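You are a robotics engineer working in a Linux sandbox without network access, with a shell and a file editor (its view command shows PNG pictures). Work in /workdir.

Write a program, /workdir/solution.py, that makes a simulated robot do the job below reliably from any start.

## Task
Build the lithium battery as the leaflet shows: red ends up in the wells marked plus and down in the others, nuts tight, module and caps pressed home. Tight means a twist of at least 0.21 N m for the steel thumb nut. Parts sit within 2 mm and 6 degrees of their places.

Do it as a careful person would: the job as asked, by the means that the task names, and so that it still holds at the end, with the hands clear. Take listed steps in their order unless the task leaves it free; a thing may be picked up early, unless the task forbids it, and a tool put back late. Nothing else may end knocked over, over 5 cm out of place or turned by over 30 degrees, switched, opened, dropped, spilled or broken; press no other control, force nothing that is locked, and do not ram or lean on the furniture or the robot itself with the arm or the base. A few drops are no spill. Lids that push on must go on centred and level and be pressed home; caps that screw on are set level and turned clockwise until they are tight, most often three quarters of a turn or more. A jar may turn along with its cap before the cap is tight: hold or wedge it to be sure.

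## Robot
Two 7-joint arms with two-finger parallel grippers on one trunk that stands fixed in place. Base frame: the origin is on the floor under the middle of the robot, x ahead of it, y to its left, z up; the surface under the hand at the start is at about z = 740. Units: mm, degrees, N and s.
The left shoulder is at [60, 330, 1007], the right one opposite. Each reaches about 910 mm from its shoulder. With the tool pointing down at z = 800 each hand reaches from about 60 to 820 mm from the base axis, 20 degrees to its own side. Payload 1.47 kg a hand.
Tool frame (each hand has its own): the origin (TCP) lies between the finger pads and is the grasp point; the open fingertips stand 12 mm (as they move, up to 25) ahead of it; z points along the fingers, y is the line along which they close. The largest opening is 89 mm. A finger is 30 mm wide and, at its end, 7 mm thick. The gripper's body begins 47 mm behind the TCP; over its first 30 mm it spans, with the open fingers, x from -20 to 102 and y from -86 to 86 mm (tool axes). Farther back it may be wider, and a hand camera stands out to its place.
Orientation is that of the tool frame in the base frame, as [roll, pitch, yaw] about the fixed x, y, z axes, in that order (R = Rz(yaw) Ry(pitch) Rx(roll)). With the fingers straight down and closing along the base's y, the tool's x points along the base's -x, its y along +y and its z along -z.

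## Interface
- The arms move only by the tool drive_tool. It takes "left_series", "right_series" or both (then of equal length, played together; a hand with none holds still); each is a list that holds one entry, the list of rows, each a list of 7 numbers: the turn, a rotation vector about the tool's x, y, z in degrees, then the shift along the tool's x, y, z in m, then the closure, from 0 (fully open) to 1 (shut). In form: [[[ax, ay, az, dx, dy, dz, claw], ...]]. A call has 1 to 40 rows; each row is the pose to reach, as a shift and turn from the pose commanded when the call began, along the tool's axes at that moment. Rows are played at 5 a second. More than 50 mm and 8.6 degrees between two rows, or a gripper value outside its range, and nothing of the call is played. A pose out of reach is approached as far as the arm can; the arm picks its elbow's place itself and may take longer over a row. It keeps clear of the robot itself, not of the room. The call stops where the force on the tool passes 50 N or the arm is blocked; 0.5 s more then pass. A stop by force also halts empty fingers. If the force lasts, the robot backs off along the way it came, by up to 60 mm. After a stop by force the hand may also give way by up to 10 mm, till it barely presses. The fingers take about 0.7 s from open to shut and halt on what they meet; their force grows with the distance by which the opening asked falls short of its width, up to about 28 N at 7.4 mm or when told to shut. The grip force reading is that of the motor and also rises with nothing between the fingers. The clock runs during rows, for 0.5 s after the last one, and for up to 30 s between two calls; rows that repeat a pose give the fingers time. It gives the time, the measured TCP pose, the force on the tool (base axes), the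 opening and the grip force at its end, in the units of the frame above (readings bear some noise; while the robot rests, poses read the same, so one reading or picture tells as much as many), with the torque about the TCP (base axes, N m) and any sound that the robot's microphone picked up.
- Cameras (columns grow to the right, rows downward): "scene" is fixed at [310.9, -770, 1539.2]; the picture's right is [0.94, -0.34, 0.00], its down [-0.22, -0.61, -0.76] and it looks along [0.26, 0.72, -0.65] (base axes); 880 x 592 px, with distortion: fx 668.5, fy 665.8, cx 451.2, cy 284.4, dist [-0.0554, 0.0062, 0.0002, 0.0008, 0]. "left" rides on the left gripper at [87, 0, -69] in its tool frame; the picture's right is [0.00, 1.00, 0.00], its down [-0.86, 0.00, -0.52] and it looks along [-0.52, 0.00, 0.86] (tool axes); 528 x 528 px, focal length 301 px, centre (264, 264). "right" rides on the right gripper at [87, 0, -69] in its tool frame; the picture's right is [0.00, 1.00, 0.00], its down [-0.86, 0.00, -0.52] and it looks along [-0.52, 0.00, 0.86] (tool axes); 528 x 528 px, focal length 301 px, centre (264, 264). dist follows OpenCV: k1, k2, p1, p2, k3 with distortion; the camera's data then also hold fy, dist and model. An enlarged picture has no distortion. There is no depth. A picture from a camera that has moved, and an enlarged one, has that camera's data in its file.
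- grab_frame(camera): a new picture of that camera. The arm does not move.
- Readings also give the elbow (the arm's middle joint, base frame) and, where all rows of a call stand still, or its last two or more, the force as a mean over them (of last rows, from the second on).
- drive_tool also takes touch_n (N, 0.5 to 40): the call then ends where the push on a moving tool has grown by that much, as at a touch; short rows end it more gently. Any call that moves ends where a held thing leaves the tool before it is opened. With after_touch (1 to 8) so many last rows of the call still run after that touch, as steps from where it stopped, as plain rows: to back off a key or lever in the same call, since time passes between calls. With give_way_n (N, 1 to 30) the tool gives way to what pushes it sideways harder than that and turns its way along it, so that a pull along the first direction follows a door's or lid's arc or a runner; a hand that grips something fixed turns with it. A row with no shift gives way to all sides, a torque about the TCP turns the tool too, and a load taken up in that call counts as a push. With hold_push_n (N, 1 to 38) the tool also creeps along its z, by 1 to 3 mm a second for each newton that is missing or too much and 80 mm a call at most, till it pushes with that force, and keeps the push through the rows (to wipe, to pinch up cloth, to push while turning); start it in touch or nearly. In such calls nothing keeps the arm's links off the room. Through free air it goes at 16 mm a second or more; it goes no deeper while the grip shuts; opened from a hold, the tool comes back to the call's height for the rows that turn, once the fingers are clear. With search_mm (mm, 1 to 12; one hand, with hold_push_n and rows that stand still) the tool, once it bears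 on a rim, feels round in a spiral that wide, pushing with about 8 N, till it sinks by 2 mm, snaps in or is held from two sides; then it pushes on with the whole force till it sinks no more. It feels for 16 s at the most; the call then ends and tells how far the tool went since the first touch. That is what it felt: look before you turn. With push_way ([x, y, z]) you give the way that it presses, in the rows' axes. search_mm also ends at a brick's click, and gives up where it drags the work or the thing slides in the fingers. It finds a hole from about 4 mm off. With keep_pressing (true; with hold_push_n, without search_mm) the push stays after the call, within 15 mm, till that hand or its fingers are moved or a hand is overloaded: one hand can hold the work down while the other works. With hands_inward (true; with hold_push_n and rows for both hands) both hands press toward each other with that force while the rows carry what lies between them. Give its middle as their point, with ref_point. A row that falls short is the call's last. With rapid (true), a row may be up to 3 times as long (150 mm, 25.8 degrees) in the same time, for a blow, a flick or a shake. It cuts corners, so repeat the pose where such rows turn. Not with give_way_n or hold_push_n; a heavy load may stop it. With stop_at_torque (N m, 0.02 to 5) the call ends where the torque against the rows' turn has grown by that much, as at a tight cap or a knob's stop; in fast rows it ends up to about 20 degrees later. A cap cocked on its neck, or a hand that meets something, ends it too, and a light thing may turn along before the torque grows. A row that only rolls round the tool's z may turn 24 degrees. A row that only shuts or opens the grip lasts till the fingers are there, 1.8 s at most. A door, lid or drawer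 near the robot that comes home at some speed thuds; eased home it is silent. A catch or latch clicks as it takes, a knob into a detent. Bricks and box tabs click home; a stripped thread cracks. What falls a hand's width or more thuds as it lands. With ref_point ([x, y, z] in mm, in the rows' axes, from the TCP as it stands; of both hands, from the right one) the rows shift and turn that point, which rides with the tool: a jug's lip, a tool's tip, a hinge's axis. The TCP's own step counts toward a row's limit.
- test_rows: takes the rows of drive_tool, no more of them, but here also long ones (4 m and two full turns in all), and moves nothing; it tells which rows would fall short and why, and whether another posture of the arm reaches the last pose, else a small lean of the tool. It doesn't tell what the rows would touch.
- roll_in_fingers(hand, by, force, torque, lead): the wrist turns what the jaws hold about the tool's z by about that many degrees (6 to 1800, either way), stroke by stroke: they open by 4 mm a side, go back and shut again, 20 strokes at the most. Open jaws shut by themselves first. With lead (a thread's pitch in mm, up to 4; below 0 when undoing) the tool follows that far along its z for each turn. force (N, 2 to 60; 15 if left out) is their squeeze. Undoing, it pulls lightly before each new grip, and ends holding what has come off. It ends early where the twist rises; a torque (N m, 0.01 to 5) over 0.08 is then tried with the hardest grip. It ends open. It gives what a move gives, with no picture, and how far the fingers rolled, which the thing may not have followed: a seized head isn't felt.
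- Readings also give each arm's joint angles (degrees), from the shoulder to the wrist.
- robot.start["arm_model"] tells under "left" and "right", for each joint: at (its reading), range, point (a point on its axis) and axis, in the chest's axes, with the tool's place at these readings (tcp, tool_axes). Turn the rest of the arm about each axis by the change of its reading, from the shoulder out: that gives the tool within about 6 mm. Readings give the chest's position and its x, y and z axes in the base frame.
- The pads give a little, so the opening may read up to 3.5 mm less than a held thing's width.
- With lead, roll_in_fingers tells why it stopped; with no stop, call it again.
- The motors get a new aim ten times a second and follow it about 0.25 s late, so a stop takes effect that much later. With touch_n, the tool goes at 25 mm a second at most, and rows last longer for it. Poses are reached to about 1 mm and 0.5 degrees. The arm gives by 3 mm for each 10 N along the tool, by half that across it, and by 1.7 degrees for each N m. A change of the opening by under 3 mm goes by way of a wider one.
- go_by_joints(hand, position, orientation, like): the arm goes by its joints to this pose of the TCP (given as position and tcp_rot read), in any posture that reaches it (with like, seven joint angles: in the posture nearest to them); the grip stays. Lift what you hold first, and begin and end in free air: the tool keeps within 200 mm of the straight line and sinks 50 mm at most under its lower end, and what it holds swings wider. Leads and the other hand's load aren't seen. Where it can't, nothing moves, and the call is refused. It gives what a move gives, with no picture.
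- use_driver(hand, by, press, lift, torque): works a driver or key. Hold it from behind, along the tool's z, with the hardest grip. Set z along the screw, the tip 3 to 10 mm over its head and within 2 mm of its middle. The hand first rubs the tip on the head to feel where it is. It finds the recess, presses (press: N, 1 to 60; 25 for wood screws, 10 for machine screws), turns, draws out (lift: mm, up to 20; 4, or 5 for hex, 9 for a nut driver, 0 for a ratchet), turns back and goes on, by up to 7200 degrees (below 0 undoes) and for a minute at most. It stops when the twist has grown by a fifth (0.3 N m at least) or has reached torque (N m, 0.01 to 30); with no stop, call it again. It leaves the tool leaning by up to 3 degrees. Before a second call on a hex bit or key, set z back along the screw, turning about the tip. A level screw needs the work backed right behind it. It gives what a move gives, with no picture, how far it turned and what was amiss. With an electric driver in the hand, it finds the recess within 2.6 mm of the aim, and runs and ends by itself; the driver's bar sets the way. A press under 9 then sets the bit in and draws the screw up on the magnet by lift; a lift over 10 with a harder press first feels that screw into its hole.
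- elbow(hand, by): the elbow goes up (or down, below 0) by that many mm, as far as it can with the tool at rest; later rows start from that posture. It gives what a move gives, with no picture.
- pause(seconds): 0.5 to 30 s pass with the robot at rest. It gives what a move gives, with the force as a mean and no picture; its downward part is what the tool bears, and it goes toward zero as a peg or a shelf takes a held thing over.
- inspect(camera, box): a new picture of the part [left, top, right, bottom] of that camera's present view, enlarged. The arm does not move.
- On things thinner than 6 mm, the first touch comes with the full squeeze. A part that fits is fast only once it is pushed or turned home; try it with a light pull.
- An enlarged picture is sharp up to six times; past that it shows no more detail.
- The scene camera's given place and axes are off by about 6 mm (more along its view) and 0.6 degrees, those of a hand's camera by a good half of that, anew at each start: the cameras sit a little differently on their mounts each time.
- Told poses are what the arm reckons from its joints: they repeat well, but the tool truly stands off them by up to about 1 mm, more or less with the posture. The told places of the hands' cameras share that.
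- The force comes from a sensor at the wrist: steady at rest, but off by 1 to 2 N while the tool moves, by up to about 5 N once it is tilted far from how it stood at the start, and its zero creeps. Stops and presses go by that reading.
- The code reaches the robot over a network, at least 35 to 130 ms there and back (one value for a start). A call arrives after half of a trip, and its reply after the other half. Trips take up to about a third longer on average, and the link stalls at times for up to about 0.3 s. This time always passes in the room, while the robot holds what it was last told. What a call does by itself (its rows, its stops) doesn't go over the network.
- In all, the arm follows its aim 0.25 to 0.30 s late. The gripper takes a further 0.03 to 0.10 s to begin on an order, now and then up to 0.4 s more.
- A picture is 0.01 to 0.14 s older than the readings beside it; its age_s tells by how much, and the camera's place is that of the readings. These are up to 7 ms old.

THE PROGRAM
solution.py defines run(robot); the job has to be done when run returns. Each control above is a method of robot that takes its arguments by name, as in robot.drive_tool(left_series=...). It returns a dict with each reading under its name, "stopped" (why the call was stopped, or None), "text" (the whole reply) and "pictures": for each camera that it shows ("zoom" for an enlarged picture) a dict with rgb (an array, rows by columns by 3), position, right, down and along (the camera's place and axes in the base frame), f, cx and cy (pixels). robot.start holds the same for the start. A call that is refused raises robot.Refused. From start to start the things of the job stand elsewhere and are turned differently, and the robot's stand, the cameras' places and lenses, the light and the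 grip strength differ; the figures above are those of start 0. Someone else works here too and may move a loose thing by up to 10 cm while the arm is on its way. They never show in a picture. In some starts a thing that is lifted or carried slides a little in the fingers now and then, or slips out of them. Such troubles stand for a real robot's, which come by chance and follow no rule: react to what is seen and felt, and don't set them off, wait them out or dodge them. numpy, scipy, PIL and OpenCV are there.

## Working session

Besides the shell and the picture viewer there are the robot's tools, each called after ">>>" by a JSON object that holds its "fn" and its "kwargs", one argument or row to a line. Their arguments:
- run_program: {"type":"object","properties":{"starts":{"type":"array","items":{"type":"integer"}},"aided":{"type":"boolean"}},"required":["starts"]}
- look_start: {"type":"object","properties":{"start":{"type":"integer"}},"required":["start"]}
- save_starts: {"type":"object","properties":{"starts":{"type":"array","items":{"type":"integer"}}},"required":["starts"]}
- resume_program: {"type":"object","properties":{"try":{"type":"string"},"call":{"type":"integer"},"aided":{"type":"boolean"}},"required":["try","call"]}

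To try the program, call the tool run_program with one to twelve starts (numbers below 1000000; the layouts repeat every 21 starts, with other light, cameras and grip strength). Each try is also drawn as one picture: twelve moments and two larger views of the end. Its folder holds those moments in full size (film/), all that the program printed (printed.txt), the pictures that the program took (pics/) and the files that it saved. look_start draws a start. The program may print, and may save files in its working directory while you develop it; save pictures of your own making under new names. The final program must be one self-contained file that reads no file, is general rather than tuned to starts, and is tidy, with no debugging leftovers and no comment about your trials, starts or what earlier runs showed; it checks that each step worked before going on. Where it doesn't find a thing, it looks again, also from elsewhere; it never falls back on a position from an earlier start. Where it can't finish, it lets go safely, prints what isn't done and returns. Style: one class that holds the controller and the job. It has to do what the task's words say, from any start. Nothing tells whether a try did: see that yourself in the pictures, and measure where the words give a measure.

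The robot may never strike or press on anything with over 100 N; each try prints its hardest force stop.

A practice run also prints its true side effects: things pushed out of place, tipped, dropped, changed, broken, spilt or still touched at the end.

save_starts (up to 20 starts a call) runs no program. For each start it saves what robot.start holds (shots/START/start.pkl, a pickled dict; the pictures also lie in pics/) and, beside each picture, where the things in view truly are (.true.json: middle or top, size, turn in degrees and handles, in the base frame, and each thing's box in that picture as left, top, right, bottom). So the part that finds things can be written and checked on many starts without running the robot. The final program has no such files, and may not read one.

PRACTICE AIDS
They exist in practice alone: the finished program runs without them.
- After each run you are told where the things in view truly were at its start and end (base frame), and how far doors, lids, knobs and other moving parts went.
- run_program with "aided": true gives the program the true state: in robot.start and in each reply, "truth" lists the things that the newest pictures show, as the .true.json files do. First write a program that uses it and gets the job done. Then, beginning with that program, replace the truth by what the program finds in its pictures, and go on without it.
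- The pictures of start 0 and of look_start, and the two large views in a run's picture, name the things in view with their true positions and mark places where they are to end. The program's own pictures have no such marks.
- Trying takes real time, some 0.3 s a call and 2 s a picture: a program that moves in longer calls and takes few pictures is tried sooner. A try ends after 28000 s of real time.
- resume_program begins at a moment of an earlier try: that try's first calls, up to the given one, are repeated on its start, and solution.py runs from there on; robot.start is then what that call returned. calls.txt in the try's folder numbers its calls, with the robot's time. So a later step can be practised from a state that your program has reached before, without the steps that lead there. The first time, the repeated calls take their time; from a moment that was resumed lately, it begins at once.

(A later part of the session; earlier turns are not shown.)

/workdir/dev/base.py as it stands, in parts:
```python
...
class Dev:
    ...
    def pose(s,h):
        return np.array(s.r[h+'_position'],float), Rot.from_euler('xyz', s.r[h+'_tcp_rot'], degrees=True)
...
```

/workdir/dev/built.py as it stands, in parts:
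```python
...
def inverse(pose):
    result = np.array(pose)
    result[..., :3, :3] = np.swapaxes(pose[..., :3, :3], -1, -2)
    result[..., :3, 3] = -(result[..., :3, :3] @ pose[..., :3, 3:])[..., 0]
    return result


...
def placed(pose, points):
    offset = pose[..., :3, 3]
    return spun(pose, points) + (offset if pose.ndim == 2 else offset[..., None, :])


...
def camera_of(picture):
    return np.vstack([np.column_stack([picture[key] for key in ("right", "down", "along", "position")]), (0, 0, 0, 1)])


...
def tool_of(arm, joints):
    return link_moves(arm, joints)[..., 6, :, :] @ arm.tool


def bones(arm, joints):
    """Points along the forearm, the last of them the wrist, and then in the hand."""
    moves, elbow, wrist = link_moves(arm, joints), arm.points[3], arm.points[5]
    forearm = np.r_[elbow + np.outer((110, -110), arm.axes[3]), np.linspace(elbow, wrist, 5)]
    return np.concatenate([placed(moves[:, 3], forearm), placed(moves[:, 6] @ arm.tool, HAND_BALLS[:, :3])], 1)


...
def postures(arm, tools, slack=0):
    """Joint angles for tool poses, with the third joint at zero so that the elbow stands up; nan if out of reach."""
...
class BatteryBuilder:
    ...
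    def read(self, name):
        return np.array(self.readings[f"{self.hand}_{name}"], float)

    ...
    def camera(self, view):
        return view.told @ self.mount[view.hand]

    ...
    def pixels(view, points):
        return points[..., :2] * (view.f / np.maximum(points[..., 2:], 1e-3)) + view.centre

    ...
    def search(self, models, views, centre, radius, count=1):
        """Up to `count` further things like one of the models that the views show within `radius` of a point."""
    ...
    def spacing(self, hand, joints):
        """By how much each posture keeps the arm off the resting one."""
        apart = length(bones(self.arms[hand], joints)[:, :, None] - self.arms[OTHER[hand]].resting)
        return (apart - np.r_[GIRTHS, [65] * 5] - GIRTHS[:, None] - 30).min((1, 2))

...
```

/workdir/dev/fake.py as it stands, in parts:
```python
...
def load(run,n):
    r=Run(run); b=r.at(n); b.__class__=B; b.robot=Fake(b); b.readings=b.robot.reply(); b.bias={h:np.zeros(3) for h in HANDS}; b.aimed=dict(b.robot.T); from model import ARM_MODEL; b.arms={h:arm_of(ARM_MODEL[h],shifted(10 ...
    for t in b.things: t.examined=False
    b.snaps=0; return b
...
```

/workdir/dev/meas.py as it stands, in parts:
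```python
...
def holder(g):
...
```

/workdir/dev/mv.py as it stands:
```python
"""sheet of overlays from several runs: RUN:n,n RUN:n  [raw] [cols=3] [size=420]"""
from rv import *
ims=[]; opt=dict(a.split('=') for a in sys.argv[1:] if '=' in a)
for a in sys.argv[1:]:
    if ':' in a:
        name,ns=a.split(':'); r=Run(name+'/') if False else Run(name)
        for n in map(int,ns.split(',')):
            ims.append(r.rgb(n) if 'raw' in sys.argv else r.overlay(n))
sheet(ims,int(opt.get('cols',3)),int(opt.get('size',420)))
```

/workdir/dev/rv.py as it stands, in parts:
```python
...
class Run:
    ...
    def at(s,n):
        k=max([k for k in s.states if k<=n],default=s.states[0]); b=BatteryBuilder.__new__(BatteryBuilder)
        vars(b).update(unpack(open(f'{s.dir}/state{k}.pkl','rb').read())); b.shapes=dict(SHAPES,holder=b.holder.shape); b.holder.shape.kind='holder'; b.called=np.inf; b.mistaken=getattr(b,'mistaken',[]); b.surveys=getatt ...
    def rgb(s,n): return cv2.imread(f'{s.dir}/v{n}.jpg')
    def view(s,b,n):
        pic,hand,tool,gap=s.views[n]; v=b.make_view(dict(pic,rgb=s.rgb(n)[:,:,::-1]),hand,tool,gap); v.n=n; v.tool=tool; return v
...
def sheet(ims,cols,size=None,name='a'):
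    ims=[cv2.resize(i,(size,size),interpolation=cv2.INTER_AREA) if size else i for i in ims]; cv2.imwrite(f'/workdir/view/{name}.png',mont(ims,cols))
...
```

```bash
cd /workdir/runs; sed -n 262,302p 027_start177/trace.txt | cut -c1-200; echo; grep -B42 -A12 "RECOVER" 027_start181/trace.txt | cut -c1-210
```

```text
  #336 t595 l drive1 [725.5 190.4 771.4] g31.2 F[ 0.4  0.3 -0.4] Mz-0.01   
    WAY n25 top-1 mean-1  0.4s
  #337 t599 l drive13 [736.8 324.2 782. ] g31.2 F[ 0.3  0.1 -1.9] Mz0.00   
  #338 t602 l drive13 [633.6 411.4 786.1] g31.2 F[ 0.6 -0.4 -2.2] Mz-0.01   
    JOINTS [-21.1  32.7  12.5 105.7  -1.   38.4 -55. ]
    LOAD cell q[0.96 0.75 0.55] d[-0.1 -0.1  0.1] r[-0.2 -0.2  0. ] v[340]
  #341 t604 l drive1 [633.8 411.5 786.1] g31.2 F[ 0.7 -0.1 -2. ] Mz-0.01   
  #342 t606 l drive5 [634.2 411.9 771.1] g31.2 F[ 0.3  0.3 -0.3] Mz-0.01 {'touch_n': 4} STOP stopped in row 5 (left hand): the force on the too 
  #343 t607 l drive1 [634.1 411.9 771. ] g41.7 F[ 0.4  0.3 -0.5] Mz-0.01   
  #344 t608 l drive4 [633.  410.6 911. ] g41.7 F[ 0.5 -0.1 -0.3] Mz-0.01   
  #345 t611 l go_by [660.7 444.7 901. ] g41.7 F[ 0.5  0.3 -0.5] Mz-0.01   
  #348 t615 l go_by [668.9 384.4 901. ] g41.7 F[ 0.1  0.3 -0.3] Mz-0.01   
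    search cell v[347, 350] 0.2s: [635.2 410.4 756.2] t90 q0.96 n151
    search cell+ v[347, 350] 0.4s: [635.2 410.4 756.2] t90 q0.96 n151
EXAMINED cell [635.2 410.4 756.2] t90 q0.96
PLAN cell left final=False cost13.6 [635. 410. 756.]->[695. 351. 775.] lean 30/60 w32 grip[-17.7  -0.   27.5] 7.7s
  #351 t626 l go_by [655.8 389.8 915.8] g41.7 F[ 0.6  0.1 -1. ] Mz0.00   
    follow cell True q0.97 n166 d[ 0.2  0.5 -0. ] r[-0.  -0.   0.1] at [635.4 411.  756.1] v[353, 354]
  #355 t628 l drive3 [655.7 389.6 809.2] g41.7 F[ 0.4  0.2 -0.6] Mz-0.01   
    follow cell True q0.88 n83 d[-0.6 -0.2 -0. ] r[-0.  -0.   0.1] at [634.8 410.8 756.1] v[357]
  #358 t632 l drive9 [656.1 390.2 770.8] g41.7 F[ 0.5  0.  -0.3] Mz0.00 {'touch_n': 4}  
  #359 t633 l drive1 [656.3 390.2 771.2] g31.6 F[ 0.6  0.3 -0.4] Mz-0.01   
    WAY n23 top4 mean1  0.3s
  #360 t637 l drive12 [684.2 365.7 802.3] g31.6 F[ 0.2  0.  -2.2] Mz-0.01   
  #361 t640 l drive12 [695.2 335.2 819.3] g32.4 F[-0.2  0.1 -1.8] Mz-0.04   
    JOINTS [ 39.   65.3 -38.1  67.4 -23.8  74.  115.4]
    LOAD cell q[0.23 0.28 0.03 0.46] d[0. 0. 0.] r[0. 0. 0.] v[363]
  #364 t642 l drive1 [695.2 335.2 819.6] g32.4 F[ 0.8 -0.2 -1.5] Mz0.08   
  #365 t643 l drive5 [695.5 335.3 818.2] g32.4 F[ 0.6  0.3 -1. ] Mz0.03 {'touch_n': 4} STOP stopped in row 3 (left hand): the force on the too 
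  #366 t644 l drive1 [694.9 334.8 818.2] g42.5 F[ 0.1 -0.2 -0.4] Mz0.04   
  #367 t645 l drive3 [693.6 335.5 909.2] g42.5 F[ 0.2  0.2 -0.4] Mz0.01   
PLAN cell left final=True cost4.4 [696. 350. 789.]->[ 552. -140.  795.] lean 7/8 w32 grip[-13.2  -0.   39.2] 0.9s
  #368 t648 l go_by [696.2 353.4 937.9] g42.5 F[ 0.4 -0.1 -0.7] Mz0.01   
  #369 t650 l go_by [702.6 345.7 961.1] g42.5 F[ 0.3 -0.4 -0.2] Mz0.00   
    follow cell True q0.56 n166 d[-6.5  2.8 -0. ] r[0.  0.  1.4] at [689.  353.3 788.8] v[371, 372]
  #373 t653 l drive3 [696.1 349.  859.8] g42.5 F[ 0.9 -0.1 -0.5] Mz-0.01   
    follow cell True q0.29 n83 d[ 1.2 -0.4 -0. ] r[0.  0.  0.3] at [690.1 352.8 788.8] v[375]
  #376 t656 l drive8 [695.9 348.9 829.1] g42.5 F[ 0.3  0.1 -0.5] Mz0.00 {'touch_n': 4}  
  #377 t657 l drive1 [695.8 348.9 829.2] g31.6 F[ 0.2  0.  -0.2] Mz0.00   
    WAY n51 top38 mean20  0.6s
  #378 drive_tool TROUBLE the cell slipped out of the fingers at [659. 301. 842.] :: 

  #196 t361 r drive3 [635.2 205.  855.8] g42.0 F[0.6 0.1 1.2] Mz0.03   
    follow cell True q0.93 n55 d[ 0.3  0.2 -0. ] r[-0.  0. -0.] at [647.1 211.7 785.8] v[198]
  #199 t365 r drive10 [634.6 204.8 813.8] g42.0 F[0.9 0.2 1.2] Mz0.04 {'touch_n': 4}  
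  #200 t366 r drive1 [634.5 204.9 813.9] g31.5 F[0.2 0.3 1.3] Mz0.03   
    WAY n33 top53 mean30  0.4s
  #201 t370 r drive19 [578.4  13.2 837.5] g31.5 F[ 0.3  0.2 -0.3] Mz0.02   
  #202 t375 r drive18 [708.6 -99.2 856.9] g31.5 F[ 0.5  0.4 -0.1] Mz0.04   
    JOINTS [  6.4  37.2  13.6  91.6   4.8  32.5 -32.7]
    LOAD cell q[0.89 0.66 0.49] d[ 0.2 -0.3 -0.1] r[-0.1  0.3 -0. ] v[204, 205]
    follow holder True q0.85 n402 d[-0.2  0.5 -0. ] r[-0.   0.1  0.2] at [685.2  11.  751. ] v[204, 205]
  #206 t378 r drive9 [708.1 -98.4 838.5] g31.5 F[0.6 0.  0. ] Mz0.04 {'touch_n': 4} STOP stopped in row 7 (right hand): the force on the to 
  #207 t380 r drive12 [708.3 -98.6 837.3] g31.5 F[ 0.4  0.  -0.1] Mz0.06 {'touch_n': 8} STOP stopped in row 5 (right hand): the force on the to 
  #208 t382 r drive5 [708.5 -98.1 857.2] g31.5 F[ 0.5  0.  -0.2] Mz0.05   
    JOINTS [  6.   37.2  14.1  91.9   5.   31.9 -33. ]
    LOAD cell q[0.88 0.53 0.5 ] d[ 0.1 -0.3 -0.1] r[ 0.1  0.  -0. ] v[210, 211]
    follow holder True q0.84 n413 d[-0.2 -0.2 -0. ] r[-0.   0.1  0.1] at [685.   10.9 751. ] v[210, 211]
  #212 t385 r drive9 [708.4 -98.7 838.2] g31.5 F[ 0.6  0.  -0.3] Mz0.05 {'touch_n': 4} STOP stopped in row 7 (right hand): the force on the to 
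  #213 t387 r drive12 [707.7 -98.7 837.2] g31.5 F[ 0.3 -0.1 -0.2] Mz0.06 {'touch_n': 8} STOP stopped in row 5 (right hand): the force on the to 
  #214 t389 r drive5 [709.  -98.4 857.4] g31.5 F[ 0.5  0.  -0.1] Mz0.04   
    JOINTS [  6.3  37.3  13.8  91.4   4.5  32.5 -32.6]
    LOAD cell q[0.89 0.56 0.53] d[-0.2 -0.1 -0.1] r[-0.  -0.1  0. ] v[216, 217]
    follow holder True q0.85 n406 d[-0.  -0.1 -0. ] r[-0.   0.1 -0.1] at [685.   10.7 751. ] v[216, 217]
  #218 t392 r drive9 [709.7 -97.7 840. ] g31.5 F[ 0.6  0.1 -0.1] Mz0.04 {'touch_n': 4} STOP stopped in row 6 (right hand): the force on the to 
  #219 t394 r drive13 [708.9 -98.4 838.2] g31.5 F[-1.  -0.6  0.6] Mz0.06 {'touch_n': 8} STOP stopped in row 6 (right hand): the force on the to 
  #220 t396 r drive5 [709.3 -98.8 858.3] g31.5 F[ 0.6 -0.1 -0.2] Mz0.04   
    JOINTS [  6.   37.   14.   92.1   4.5  31.7 -32.8]
    LOAD cell q[0.9  0.58 0.51] d[-0.2  0.1 -0.1] r[-0.1  0.  -0. ] v[222, 223]
    follow holder True q0.84 n401 d[ 0.   0.2 -0. ] r[0.  0.1 0.1] at [685.  11. 751.] v[222, 223]
  #224 t399 r drive9 [708.4 -98.4 838.6] g31.5 F[ 0.  -0.5  0.5] Mz0.04 {'touch_n': 4} STOP stopped in row 7 (right hand): the force on the to 
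  #225 t401 r drive12 [708.  -98.9 837.3] g31.5 F[ 0.1 -0.1  0. ] Mz0.05 {'touch_n': 8} STOP stopped in row 6 (right hand): the force on the to 
  #226 t403 r drive5 [709.4 -98.2 857.2] g31.5 F[ 0.5 -0.1  0. ] Mz0.04   
    JOINTS [  6.1  37.2  14.   91.9   4.4  31.7 -32.7]
    LOAD cell q[0.9  0.59 0.5 ] d[0.2 0.2 0.1] r[-0.  0. -0.] v[228, 229]
    follow holder True q0.82 n399 d[ 0. -0. -0.] r[0.  0.1 0. ] at [685.   10.9 751. ] v[228, 229]
  #230 t406 r drive9 [709.3 -96.8 840.4] g31.5 F[ 0.6 -0.2 -0.1] Mz0.05 {'touch_n': 4} STOP stopped in row 6 (right hand): the force on the to 
  #231 t408 r drive13 [708.7 -98.2 838.5] g31.5 F[-0.7 -1.4  1.7] Mz0.04 {'touch_n': 8} STOP stopped in row 6 (right hand): the force on the to 
  #232 t410 r drive5 [709.1 -97.1 856.8] g31.5 F[ 0.5 -0.1 -0.2] Mz0.03   
    JOINTS [  5.7  37.5  14.6  91.5   4.5  32.2 -33.3]
    LOAD cell q[0.88 0.56 0.52] d[-0.2 -0.3 -0.1] r[-0.  0.  0.] v[234, 235]
    follow holder True q0.85 n411 d[-0.2 -0.  -0. ] r[-0.   0.1 -0. ] at [684.8  10.9 751. ] v[234, 235]
  #236 t413 r drive9 [708.7 -98.3 838.7] g31.5 F[ 0.1 -0.1 -0.4] Mz0.02 {'touch_n': 4} STOP stopped in row 7 (right hand): the force on the to 
  #237 t415 r drive12 [708.5 -98.5 837.2] g31.5 F[ 0.1 -0.5 -0.1] Mz0.04 {'touch_n': 8} STOP stopped in row 5 (right hand): the force on the to 
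!! RECOVER the cell does not go into its place
== recover call 237 t415 done 11 MB339
  #238 t416 r drive3 [708.1 -98.5 949. ] g31.5 F[0.4 0.  0. ] Mz0.04   
    WAY n32 top89 mean33  0.3s
  #239 t421 r drive20 [579.8  -3.  838.1] g31.5 F[ 0.5 -0.1  0. ] Mz0.03   
  #240 t426 r drive19 [636.9 205.5 830.3] g31.5 F[0.6 0.2 0.1] Mz0.02   
    LOAD cell q[0.83 0.49 0.49] d[0.1 0.1 0.1] r[-0.1  0.1 -0. ] v[242]
  #243 t428 r drive1 [636.9 205.5 830.4] g31.5 F[ 0.6 -0.1  0.3] Mz0.04   
  #244 t430 r drive5 [636.5 205.2 820.5] g31.5 F[-0.5 -0.2  1. ] Mz0.02 {'touch_n': 4} STOP stopped in row 5 (right hand): the force on the to 
  #245 t431 r drive1 [636.7 205.3 820.9] g42.0 F[0.9 0.1 1.6] Mz0.04   
  #246 t432 r drive3 [636.5 205.5 913.9] g42.0 F[0.3 0.  1.9] Mz0.02   
  #247 t433 r drive1 [636.5 205.6 913. ] g88.8 F[0.8 0.  1.6] Mz0.04   
  #248 t435 r go_by [ 688.6 -205.3 1173.1] g88.8 F[0.7 0.  1.1] Mz0.02   
```

```bash
cd /workdir/dev; python3 mv.py 027_177:357,363,371,372,375 027_181:204 raw cols=3 size=440; grep -n "PLAN" ../runs/027_start181/trace.txt | sed -n 1,14p | cut -c1-170
```

```text
33:PLAN cell left final=True cost1.4 [796. 203. 775.]->[717. 111. 795.] lean 15/15 w32 grip[-4.4 -0.  24.4] 5.3s
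53:PLAN cell left final=True cost3.9 [712. 272. 786.]->[716.  70. 795.] lean 8/8 w32 grip[-12.9  -0.   33.2] 5.3s
72:PLAN cell left final=True cost2.6 [794.  22. 775.]->[717.  30. 795.] lean 30/30 w32 grip[-17.7  -0.   21. ] 4.7s
90:PLAN cell left final=True cost2.1 [579. 209. 786.]->[717. -10. 795.] lean 22/22 w32 grip[-18.1  -0.   30.9] 4.4s
109:PLAN cell right final=True cost5.7 [472. 330. 786.]->[716. -50. 795.] lean 23/23 w32 grip[-8.1 -0.  30.9] 4.0s
130:PLAN cell right final=True cost2.8 [646. 211. 786.]->[718. -90. 795.] lean 22/22 w32 grip[ 1.9 -0.  30.9] 3.6s
205:PLAN cell right final=True cost1.5 [514. 210. 786.]->[717. -90. 795.] lean 7/7 w32 grip[-2.3 -0.  25.2] 3.3s
226:PLAN cell left final=True cost3.7 [644. 213. 792.]->[653. 111. 795.] lean 0/0 w32 grip[-0.  -0.  25.5] 2.9s
250:PLAN cell left final=True cost3.7 [633. 425. 775.]->[651.  70. 795.] lean 0/0 w32 grip[10.  -0.  33.5] 2.4s
269:PLAN cell left final=True cost3.8 [646. 272. 786.]->[650.  30. 795.] lean 0/0 w32 grip[10.  -0.  33.5] 2.2s
287:PLAN cell left final=True cost3.9 [570. 413. 775.]->[651. -10. 795.] lean 0/0 w32 grip[-10.   -0.   33.5] 1.6s
307:PLAN cell left final=True cost4.3 [580. 334. 786.]->[651. -50. 795.] lean 7/8 w32 grip[-13.2  -0.   39.2] 1.2s
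326:PLAN cell left final=True cost4.9 [775. 405. 775.]->[651. -90. 795.] lean 22/23 w32 grip[-19.1  -0.   36.9] 0.7s
346:PLAN divider right final=True cost7.9 [ 620. -189.  784.]->[684.  10. 799.] lean 8/8 w2 grip[22.1 -0.  51.3] 0.5s
```

View /workdir/view/a.png

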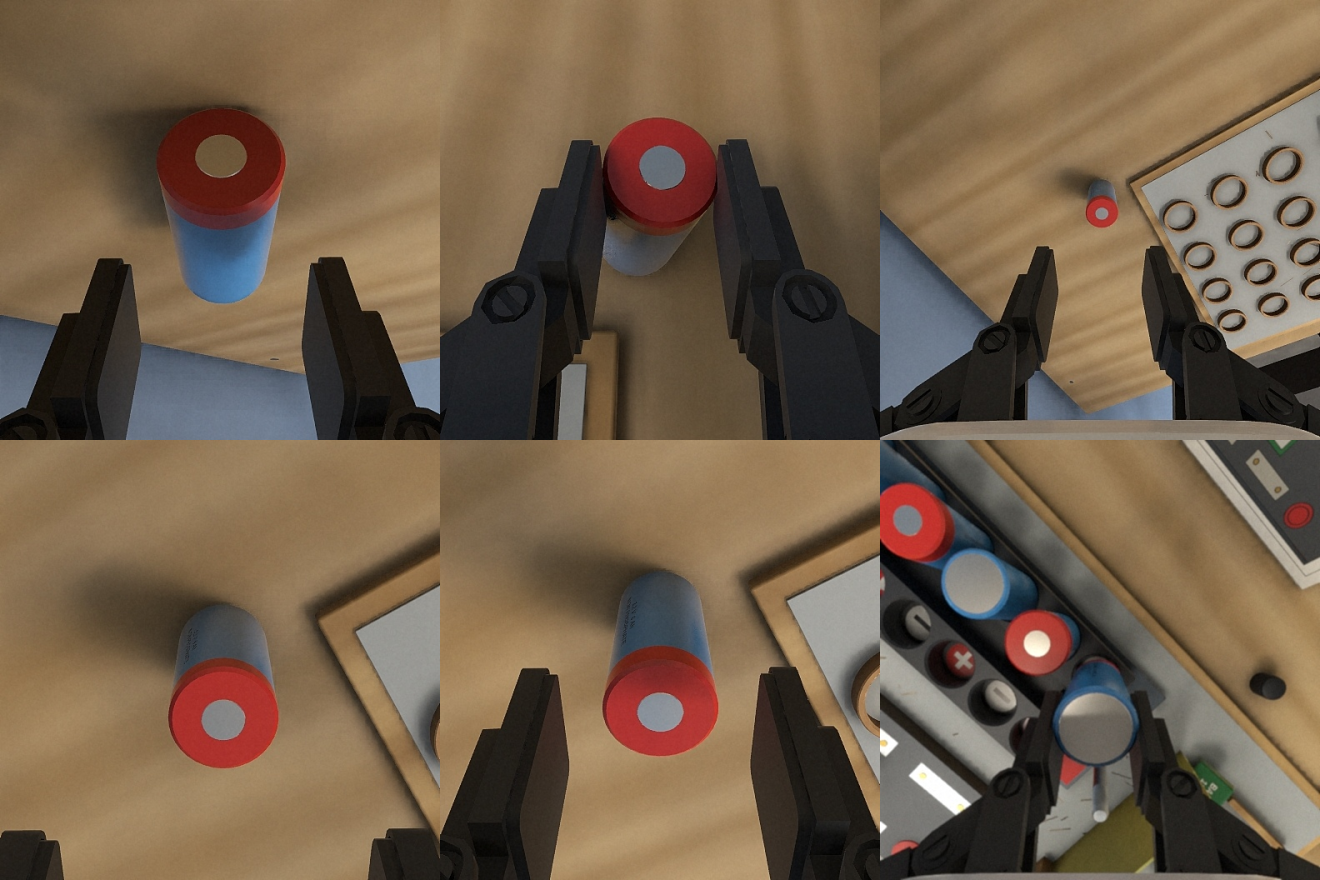

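```bash
cd /workdir/dev; cat > z1.py <<'E'
import re,glob,collections,numpy as np
hov=collections.defaultdict(list); low=collections.defaultdict(list); load=collections.defaultdict(list)
for f in sorted(glob.glob('../runs/02[567]_*/trace.txt')):
    L=open(f).read().split('\n'); name=f.split('/')[2]
    for i,l in enumerate(L):
        m=re.match(r'    follow (.*?) (True|False|None) q([\d.]+) n(\d+).* v\[(.*)\]',l)
        if m and m[1]!='holder' and m[2]=='True':
            nv=len(m[5].split(','))
            nxt=' '.join(L[i+1:i+2])
            if nv==1 and 'touch_n' in nxt:
                low[m[1]].append((float(m[3]),name,i))
                for j in range(i-2,i-8,-1):
                    k=re.match(r'    follow %s True q([\d.]+)'%m[1],L[j])
                    if k: hov[m[1]].append((float(k[1]),name,j)); break
        m=re.match(r'    LOAD (.*?) q\[(.*?)\] d\[(.*?)\]',l)
        if m and m[2].strip(): load[m[1]].append((max(map(float,m[2].split())),name,i,m[3]))
for t,d in (('hover',hov),('low',low),('load',load)):
    for k,v in d.items():
        v.sort(); print(t,k,len(v),'median',v[len(v)//2][0],[(x[0],x[1][1:3]+x[1][9:],x[2]) for x in v[:5]])
print([ (x[1][1:3]+x[1][9:],x[0],x[3]) for k in load for x in load[k] if np.abs(np.array(x[3].split(),float)).max()>2.5])
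E
python3 z1.py
```

```text
hover cell 489 median 0.84 [(0.51, '25143', 299), (0.52, '27169', 181), (0.53, '25140', 118), (0.53, '25146', 177), (0.54, '26160', 120)]
hover divider 31 median 0.91 [(0.84, '27178', 296), (0.85, '27172', 338), (0.86, '27170', 287), (0.87, '25143', 320), (0.87, '27184', 296)]
hover lid 31 median 0.94 [(0.87, '25144', 349), (0.91, '26148', 442), (0.92, '25143', 345), (0.93, '26160', 311), (0.93, '27178', 319)]
hover nut 54 median 0.92 [(0.82, '25143', 475), (0.86, '25133', 381), (0.86, '27169', 502), (0.88, '25126', 562), (0.88, '25129', 472)]
hover module 25 median 0.99 [(0.89, '27187', 621), (0.94, '25143', 647), (0.94, '25144', 630), (0.94, '27172', 644), (0.95, '27179', 581)]
hover black cap 20 median 1.0 [(0.97, '25134', 746), (0.98, '25144', 658), (0.98, '27178', 588), (0.98, '27180', 588), (0.99, '25143', 694)]
hover red cap 22 median 1.0 [(0.88, '25144', 686), (0.95, '27173', 684), (0.97, '27179', 638), (0.98, '27187', 678), (1.0, '25126', 808)]
low cell 489 median 0.81 [(0.29, '27177', 297), (0.45, '25131', 155), (0.46, '27181', 231), (0.52, '27174', 389), (0.53, '25131', 402)]
low divider 31 median 0.92 [(0.81, '26159', 383), (0.85, '27187', 313), (0.86, '27178', 298), (0.86, '27184', 298), (0.88, '25143', 322)]
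low lid 31 median 0.91 [(0.88, '25144', 351), (0.89, '25126', 452), (0.89, '26153', 485), (0.89, '27172', 363), (0.9, '25134', 370)]
low nut 54 median 0.94 [(0.79, '25129', 553), (0.8, '25144', 468), (0.85, '25141', 444), (0.85, '25144', 408), (0.85, '27170', 423)]
low module 25 median 1.0 [(0.73, '25143', 668), (0.74, '25134', 624), (0.77, '27178', 562), (0.78, '25141', 673), (0.79, '27187', 623)]
low black cap 20 median 1.0 [(0.84, '25134', 652), (0.96, '27178', 590), (0.99, '27179', 611), (0.99, '27180', 590), (1.0, '25126', 783)]
low red cap 22 median 1.0 [(1.0, '25126', 810), (1.0, '25126', 829), (1.0, '25126', 848), (1.0, '25133', 702), (1.0, '25134', 796)]
load cell 532 median 0.84 [(0.46, '27177', 287), (0.55, '27174', 380), (0.56, '27178', 43), (0.67, '26158', 272), (0.68, '27169', 154)]
load lid 32 median 0.92 [(0.8, '26148', 462), (0.85, '26148', 457), (0.85, '26148', 467), (0.87, '26148', 472), (0.89, '26151', 369)]
load nut 28 median 0.89 [(0.75, '27172', 398), (0.81, '27172', 422), (0.82, '27178', 359), (0.82, '27181', 438), (0.83, '27181', 497)]
load module 13 median 0.91 [(0.62, '27179', 590), (0.72, '27178', 548), (0.8, '27181', 658), (0.82, '27181', 635), (0.82, '27184', 558)]
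load black cap 11 median 1.0 [(0.86, '27169', 679), (0.93, '27181', 687), (1.0, '27170', 641), (1.0, '27172', 681), (1.0, '27173', 667)]
load red cap 13 median 1.0 [(0.8, '27187', 685), (0.98, '27181', 715), (1.0, '27169', 706), (1.0, '27170', 669), (1.0, '27172', 707)]
[('27174', 0.75, ' 5.5  9.9 -5.2'), ('27181', 0.79, '-0.7 -0.6 -4.1'), ('26149', 0.8, ' 1.2  1.1 -3.8'), ('26159', 0.81, ' 0.4 -0.5 -4. '), ('26156', 0.82, ' 0.2 -0.4 -4. '), ('27174', 0.87, ' 0.2 -0.2 -3.9'), ('27174', 0.94, '-0.2  0.2 -3.6'), ('27174', 0.96, '-0.9 -4.6 -3. '), ('26148', 0.85, '-0.3  0.3 -3.8'), ('26160', 0.92, '-0.9  0.  -7.2'), ('27169', 0.91, ' 2.2 -0.4 -7.9')]
```

```bash
cd /workdir/dev; sed -n 362,395p ../runs/027_start174/trace.txt | cut -c1-190; python3 mv.py 027_178:$(sed -n 44p ../runs/027_start178/trace.txt | grep -o 'v\[.*' | tr -d 'v[] ' | cut -d, -f2) raw >/dev/null; sed -n 40,50p ../runs/027_start178/trace.txt | cut -c1-190
```

```text
    search cell v[466, 469] 0.2s: [495.8 361.3 756.1] t90 q0.92 n176
    search cell* v[466, 469] 0.0s: 
    search cell+ v[466, 469] 0.6s: [495.8 361.3 756.1] t90 q0.92 n176
EXAMINED cell [495.8 361.3 756.1] t90 q0.92
PLAN cell right final=False cost14.5 [496. 361. 756.]->[ 407. -403.  786.] lean 30/60 w32 grip[17.7 -0.  27.5] 6.8s
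  #470 t865 l go_by [ 500.2  346.5 1240.4] g41.9 F[-0.1 -0.1  0.7] Mz0.04   
  #471 t866 r drive1 [ 499.9 -346.1 1240. ] g42.4 F[ 0.  -0.3 -0.4] Mz0.02   
  #472 t869 r go_by [496.5 332.  917.4] g42.4 F[ 0.1 -0.7 -0.9] Mz0.02   
    follow cell True q0.93 n134 d[-0.1 -1.8 -0. ] r[ 0. -0.  0.] at [495.7 359.5 756.1] v[474, 475]
  #476 t873 r drive3 [495.4 330.7 810.5] g42.4 F[ 0.3 -0.5 -1.1] Mz0.03   
    follow cell True q0.91 n67 d[ 0.1 -0.1 -0. ] r[ 0. -0. -0.] at [495.7 359.3 756.1] v[478]
  #479 t877 r drive9 [495.5 329.8 770.8] g42.4 F[ 0.4 -0.6 -1.2] Mz0.05 {'touch_n': 4}  
  #480 t878 r drive1 [495.6 329.9 771. ] g31.7 F[ 0.4 -0.6 -1.2] Mz0.03   
    WAY n68 top37 mean18  0.7s
  #481 t883 r drive18 [402.7 139.5 817.4] g31.7 F[ 0.4 -0.3 -2.1] Mz0.02   
  #482 t888 r drive18 [403.2 -81.3 840.7] g31.7 F[ 0.2 -0.5 -2.1] Mz-0.01   
  #483 t892 r drive18 [ 341.3 -265.1  856.4] g31.7 F[ 0.4 -0.4 -2.4] Mz0.01   
  #484 t896 r drive17 [ 417.5 -414.4  830.7] g31.7 F[ 0.4 -0.9 -3.1] Mz-0.05   
    JOINTS [  2.1  44.2 -34.4  95.2  31.  110.5   0.1]
    LOAD cell q[0.4  0.55 0.23] d[0. 0. 0.] r[0. 0. 0.] v[486]
  #487 t898 r drive1 [ 417.4 -414.3  830.6] g31.7 F[ 0.3 -0.8 -3.2] Mz-0.05   
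  #488 t900 r drive5 [ 417.2 -414.5  817.9] g31.7 F[ 0.  -0.8 -1.7] Mz-0.08 {'touch_n': 4} STOP stopped in row 5 (right hand): the force on the to 
  #489 t901 r drive1 [ 417.2 -414.5  817.9] g41.9 F[ 0.1 -0.8 -1.7] Mz-0.06   
  #490 t903 r drive4 [ 416.9 -413.5  951.8] g41.9 F[ 0.2 -0.8 -2.2] Mz-0.05   
PLAN cell right final=True cost4.4 [ 407. -404.  788.]->[ 503. -188.  795.] lean 7/8 w32 grip[ 3.6 -0.  44.2] 1.0s
  #491 t906 r go_by [ 408.6 -403.6  964.2] g41.9 F[ 0.4 -0.2 -0.7] Mz0.01   
    follow cell True q0.56 n166 d[ 0.1  0.4 -0. ] r[-0.   0.   0.3] at [ 406.8 -403.4  788.4] v[493, 494]
  #495 t908 r drive3 [ 409.2 -403.7  858.4] g41.9 F[ 0.1  0.  -0.5] Mz0.01   
    follow cell True q0.52 n83 d[ 0.9  0.2 -0. ] r[-0.  -0.  -0.1] at [ 407.7 -403.3  788.4] v[497]
  #498 t912 r drive7 [ 408.7 -403.4  832.4] g41.9 F[ 0.4 -0.4 -0.5] Mz0.01 {'touch_n': 4}  
  #499 t913 r drive1 [ 408.7 -403.4  832.6] g31.7 F[ 0.2  0.2 -0.2] Mz0.01   
    WAY n30 top38 mean20  0.4s
  #500 t918 r drive17 [ 345.1 -252.8  853.2] g31.7 F[ 0.5 -0.4 -2.1] Mz0.00   
  #501 t922 r drive16 [ 503.5 -186.8  871. ] g31.7 F[ 0.1 -0.1 -1.7] Mz0.01   
  #98 t204 r drive1 [708.1   8.6 792.3] g31.6 F[-0.6 -0.2  2.2] Mz0.00   
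    WAY n11 top38 mean26  0.2s
  #99 t207 r drive14 [616.3  11.9 844.2] g31.6 F[-0.1  0.  -1.3] Mz0.00   
    JOINTS [38.5 38.4 -7.7 85.3  1.1 50.5 31.7]
    LOAD cell q[0.56 0.46 0.25] d[0. 0. 0.] r[0. 0. 0.] v[101, 102]
    follow holder True q0.74 n325 d[ 0.5  0.4 -0. ] r[-0.  -0.  -0.4] at [585.2 -87.5 751. ] v[101, 102]
  #103 t212 r drive9 [618.4  12.3 812.4] g31.6 F[0.  0.  0.8] Mz0.00 {'touch_n': 4} STOP stopped in row 9 (right hand): the force on the to 
  #104 t213 r drive1 [618.3  12.3 812.1] g42.1 F[-0.2 -0.1  0.5] Mz0.01   
  #105 t215 r drive3 [617.5  12.9 911.3] g42.1 F[0.  0.4 0.5] Mz0.00   
    follow holder True q0.72 n515 d[-0. -0. -0.] r[ 0. -0.  0.] at [585.2 -87.6 751. ] v[107, 108]
    follow cell True q0.67 n156 d[-0.1  0.4  0. ] r[ 1.3  0.8 -0. ] at [618.   12.9 795. ] v[107, 108]
```

```bash
cd /workdir/dev; python3 mv.py 027_174:486 027_177:363 027_178:102 027_174:497 cols=2 size=560; grep -h -B1 -A1 "JOINTS" ../runs/027_*/trace.txt | grep -A1 "JOINTS" | grep -v "^--" | paste - - | awk '{print}' | python3 -c "
import sys,re,numpy as np
rows=[]
for l in sys.stdin:
    m=re.search(r'JOINTS \[(.*?)\].*LOAD (.*?) q\[(.*?)\]',l)
    if m and m[3].strip(): J=np.array(m[1].split(),float); rows.append((abs(J[2]),m[2],max(map(float,m[3].split())),J))
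rows.sort(key=lambda r:-r[0])
for r in rows[:16]: print(r)
"
```

```text
(np.float64(49.4), 'nut', 0.81, array([ 56.5,  43.6, -49.4,  82.6,  33.9,  69.4, 100. ]))
(np.float64(43.0), 'nut', 0.99, array([ 29. ,  44.1, -43. , 102.8,  27.3,  36.2,  36. ]))
(np.float64(39.5), 'cell', 0.96, array([ 39.4,  60.2, -39.5,  79.2, -27.2,  66.1, 117.3]))
(np.float64(38.5), 'nut', 0.89, array([ -24.6,   10.6,   38.5,  120.3,   -8.2,   51.7, -112.9]))
(np.float64(38.4), 'cell', 0.96, array([ 31.6,  70.1, -38.4,  58.1, -23.4,  73.7, 111.5]))
(np.float64(38.1), 'cell', 0.46, array([ 39. ,  65.3, -38.1,  67.4, -23.8,  74. , 115.4]))
(np.float64(38.0), 'cell', 0.96, array([ 44.4,  57.5, -38. ,  82.6, -27.3,  69.6, 120.6]))
(np.float64(38.0), 'cell', 0.95, array([ -3.8,  58.9,  38. ,  63.1,  -3.6,  55.6, -72.6]))
(np.float64(37.6), 'cell', 0.82, array([  2.8,  58.5,  37.6,  61. , -16.4,  53.4, -45.9]))
(np.float64(37.1), 'nut', 0.89, array([ -16.3,   23.4,   37.1,  105. ,  -16.6,   57. , -107.7]))
(np.float64(36.5), 'black cap', 1.0, array([  7. ,  34.8,  36.5,  88.5, -22.2,  64.2, -41.2]))
(np.float64(36.5), 'black cap', 1.0, array([ -49.7,   68.4,   36.5,   68.6,   26. ,   68.2, -117.6]))
(np.float64(35.8), 'nut', 0.91, array([  11.3,   35.1,   35.8,   86.8,  -21.6,   65.1, -106. ]))
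(np.float64(35.5), 'nut', 0.89, array([  20.7,   53. ,   35.5,   58.3,  -27.9,   76.5, -107. ]))
(np.float64(35.5), 'red cap', 0.98, array([ -47.9,   70.8,   35.5,   62.3,   25.4,   71.5, -116.4]))
(np.float64(35.4), 'nut', 0.89, array([  20.6,   53. ,   35.4,   58.1,  -28.2,   76.2, -107. ]))
```

View /workdir/view/a.png

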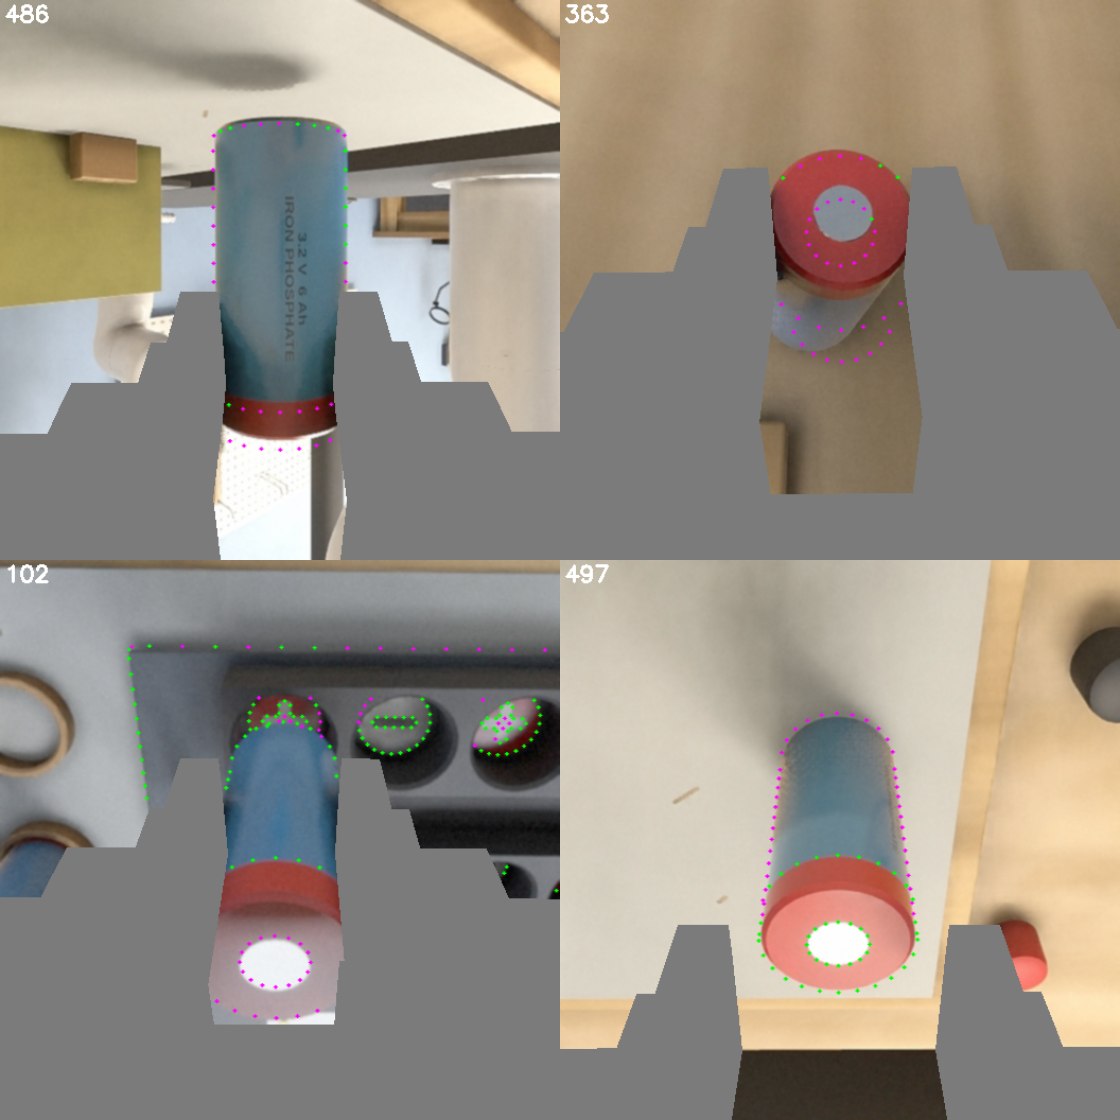

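```bash
cd /workdir/dev; grep -n "EXAMINED\|search cell" ../runs/027_start177/trace.txt | sed -n '/539\|538\|540/p' | head -4 | cut -c1-150; cat > z2.py <<'E'
from rv import *
ims=[]
for run,ns in (('027_177',None),('027_181',None),('027_170',None),('027_184',None)):
    r=Run(run); b=r.at(100)
    def sc(n):
        pic=r.views[n][0]; p=placed(inverse(camera_of(pic)),b.holder.pose[:3,3]+(-100,650,-11)); return (abs(p[:2]*pic['f']/p[2]+(pic['cx'],pic['cy'])-264).max() if p[2]>0 else 1e9)/pic['f']
    n=min((n for n in r.views if r.views[n][0]['f']<330),key=sc); v=r.view(b,n); im=r.rgb(n).copy(); print(run,n,b.holder.pose[:2,3])
    for dy,c in ((600,(0,255,0)),(650,(0,0,255)),(700,(255,0,255))):
        P=b.holder.pose[:3,3]+np.array([(x,dy,-11) for x in range(-285,420,15)]); q=placed(inverse(b.camera(v)),P)
        for u in b.pixels(v,q[q[:,2]>10]):
            if abs(u).max()<2000: cv2.circle(im,tuple(u.astype(int)),1,c,-1)
    for dx,c in ((-285,(255,255,0)),(415,(0,255,255))):
        P=b.holder.pose[:3,3]+np.array([(dx,y,-11) for y in range(-700,700,15)]); q=placed(inverse(b.camera(v)),P)
        for u in b.pixels(v,q[q[:,2]>10]):
            if abs(u).max()<2000: cv2.circle(im,tuple(u.astype(int)),1,c,-1)
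    ims.append(im)
sheet(ims,2)
E
python3 z2.py
```

```text
323:    search cell* v[419, 420, 421] 25.4s: [381.2 538.4 756.1] t90 q0.92 n306
327:    search cell v[451, 454] 0.2s: [381.8 538.6 756.2] t90 q0.98 n152
329:    search cell+ v[451, 454] 0.4s: [381.8 538.6 756.2] t90 q0.97 n152
330:EXAMINED cell [381.8 538.6 756.2] t90 q0.98
027_177 353 [584.91 -39.03]
027_181 817 [684.35  10.42]
027_170 532 [535.91 -89.75]
027_184 41 [485.62 -40.11]
```

View /workdir/view/a.png

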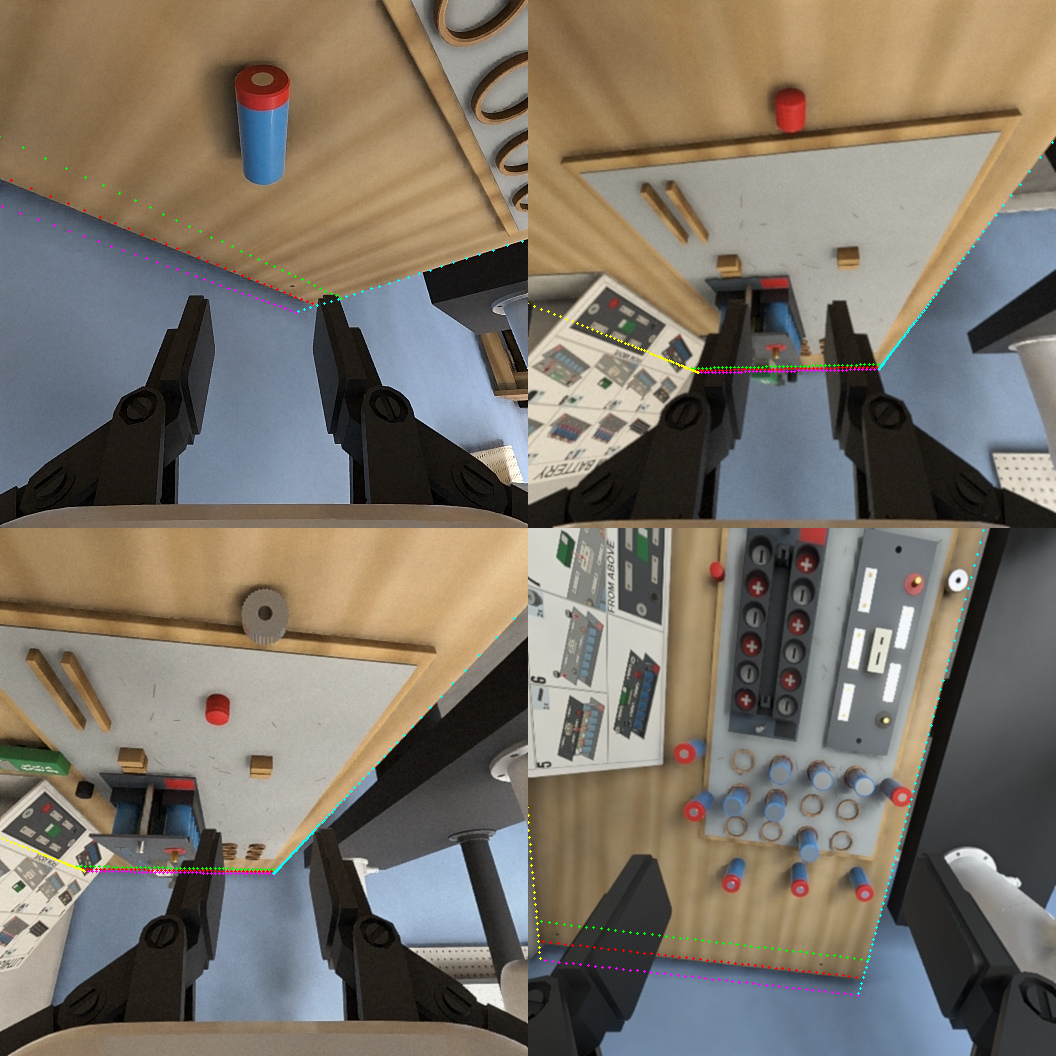

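```bash
cd /workdir/dev; cat > z3.py <<'E'
from rv import *
import re
out=[]
for d in sorted(glob.glob('../runs/027_*')):
    r=Run(d.split('/')[-1]); b=r.at(100); L=open(d+'/trace.txt').read().split('\n')
    for i,l in enumerate(L):
        if 'JOINTS' in l:
            hand={'l':'left','r':'right'}[L[i-1].split()[2]]; J=np.array(re.search(r'\[(.*)\]',l)[1].split(),float)
            P=bones(b.arms[hand],J[None])[0]; P0=bones(b.arms[hand],postures(b.arms[hand],tool_of(b.arms[hand],J),slack=9)[None])[0]
            out.append((round((P[:7,1]-b.holder.pose[1,3]).max()),round((P0[:7,1]-b.holder.pose[1,3]).max()) if np.isfinite(P0).all() else None,round(b.spacing(hand,J[None])[0]),round(P[:7,2].min()),d[-3:],hand,J))
for k,s in ((0,-1),(2,1),(3,1)):
    for o in sorted(out,key=lambda o:s*o[k])[:6]: print(o)
    print()
E
python3 z3.py
```

```text
(577, 550, 350, 1034, '174', 'left', array([ -33.1,   15. ,   22.3,  133. ,   15. ,   37. , -113.4]))
(561, 512, 399, 1019, '187', 'left', array([-36.5,  27.9,  24.8, 117.8,   3.2,  29.3, -62.5]))
(556, 512, 389, 1019, '172', 'left', array([-35.3,  25.3,  23.2, 121.5,   7.1,  28. , -66. ]))
(545, 518, 342, 1025, '174', 'left', array([ -7.1,  40. ,  12.3,  93.3,  -2.8, 100.1,   7.6]))
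(543, 509, 373, 1020, '173', 'left', array([-35.3,  20.1,  21.9, 128.7,  13.1,  25.6, -71.5]))
(538, 511, 379, 1026, '177', 'left', array([-21.1,  32.7,  12.5, 105.7,  -1. ,  38.4, -55. ]))

(237, 260, 78, 1141, '184', 'left', array([ 63.3,  43.9, -21.3,  68.2,  15.6,  70.6, 111.2]))
(284, 262, 99, 1125, '184', 'left', array([ 34.5,  41.8,  25. ,  75.5, -19.9,  73.8, -13.6]))
(312, 303, 103, 1103, '178', 'left', array([ 40.3,  53.6,  11.3,  55.7,  -8.4,  64. , -10.6]))
(335, 317, 112, 1108, '174', 'left', array([ 36.4,  43.9,  17.7,  72.9, -13.6,  65.1, -64.9]))
(335, 317, 113, 1106, '170', 'left', array([ 37. ,  43.7,  16.7,  73.3, -12.7,  64.8, -65.3]))
(324, 309, 116, 1108, '178', 'left', array([ 34.7,  54.2,  20.2,  55.4, -17. ,  73. , -68. ]))

(-415, -331, 570, 931, '180', 'right', array([ -49.7,   68.4,   36.5,   68.6,   26. ,   68.2, -117.6]))
(-460, -386, 572, 932, '181', 'right', array([ -47.9,   70.8,   35.5,   62.3,   25.4,   71.5, -116.4]))
(-119, -164, 355, 962, '173', 'right', array([ 21.5,  66.8, -33.6,  63.5, -19.8,  72.9, 115.9]))
(275, 272, 143, 965, '187', 'right', array([66.1, 71.1, -7.1, 46.3,  7. , 33. ,  0.7]))
(330, 410, 330, 968, '187', 'left', array([ 31.6,  70.1, -38.4,  58.1, -23.4,  73.7, 111.5]))
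(309, 413, 269, 972, '173', 'left', array([ 39.4,  60.2, -39.5,  79.2, -27.2,  66.1, 117.3]))
```

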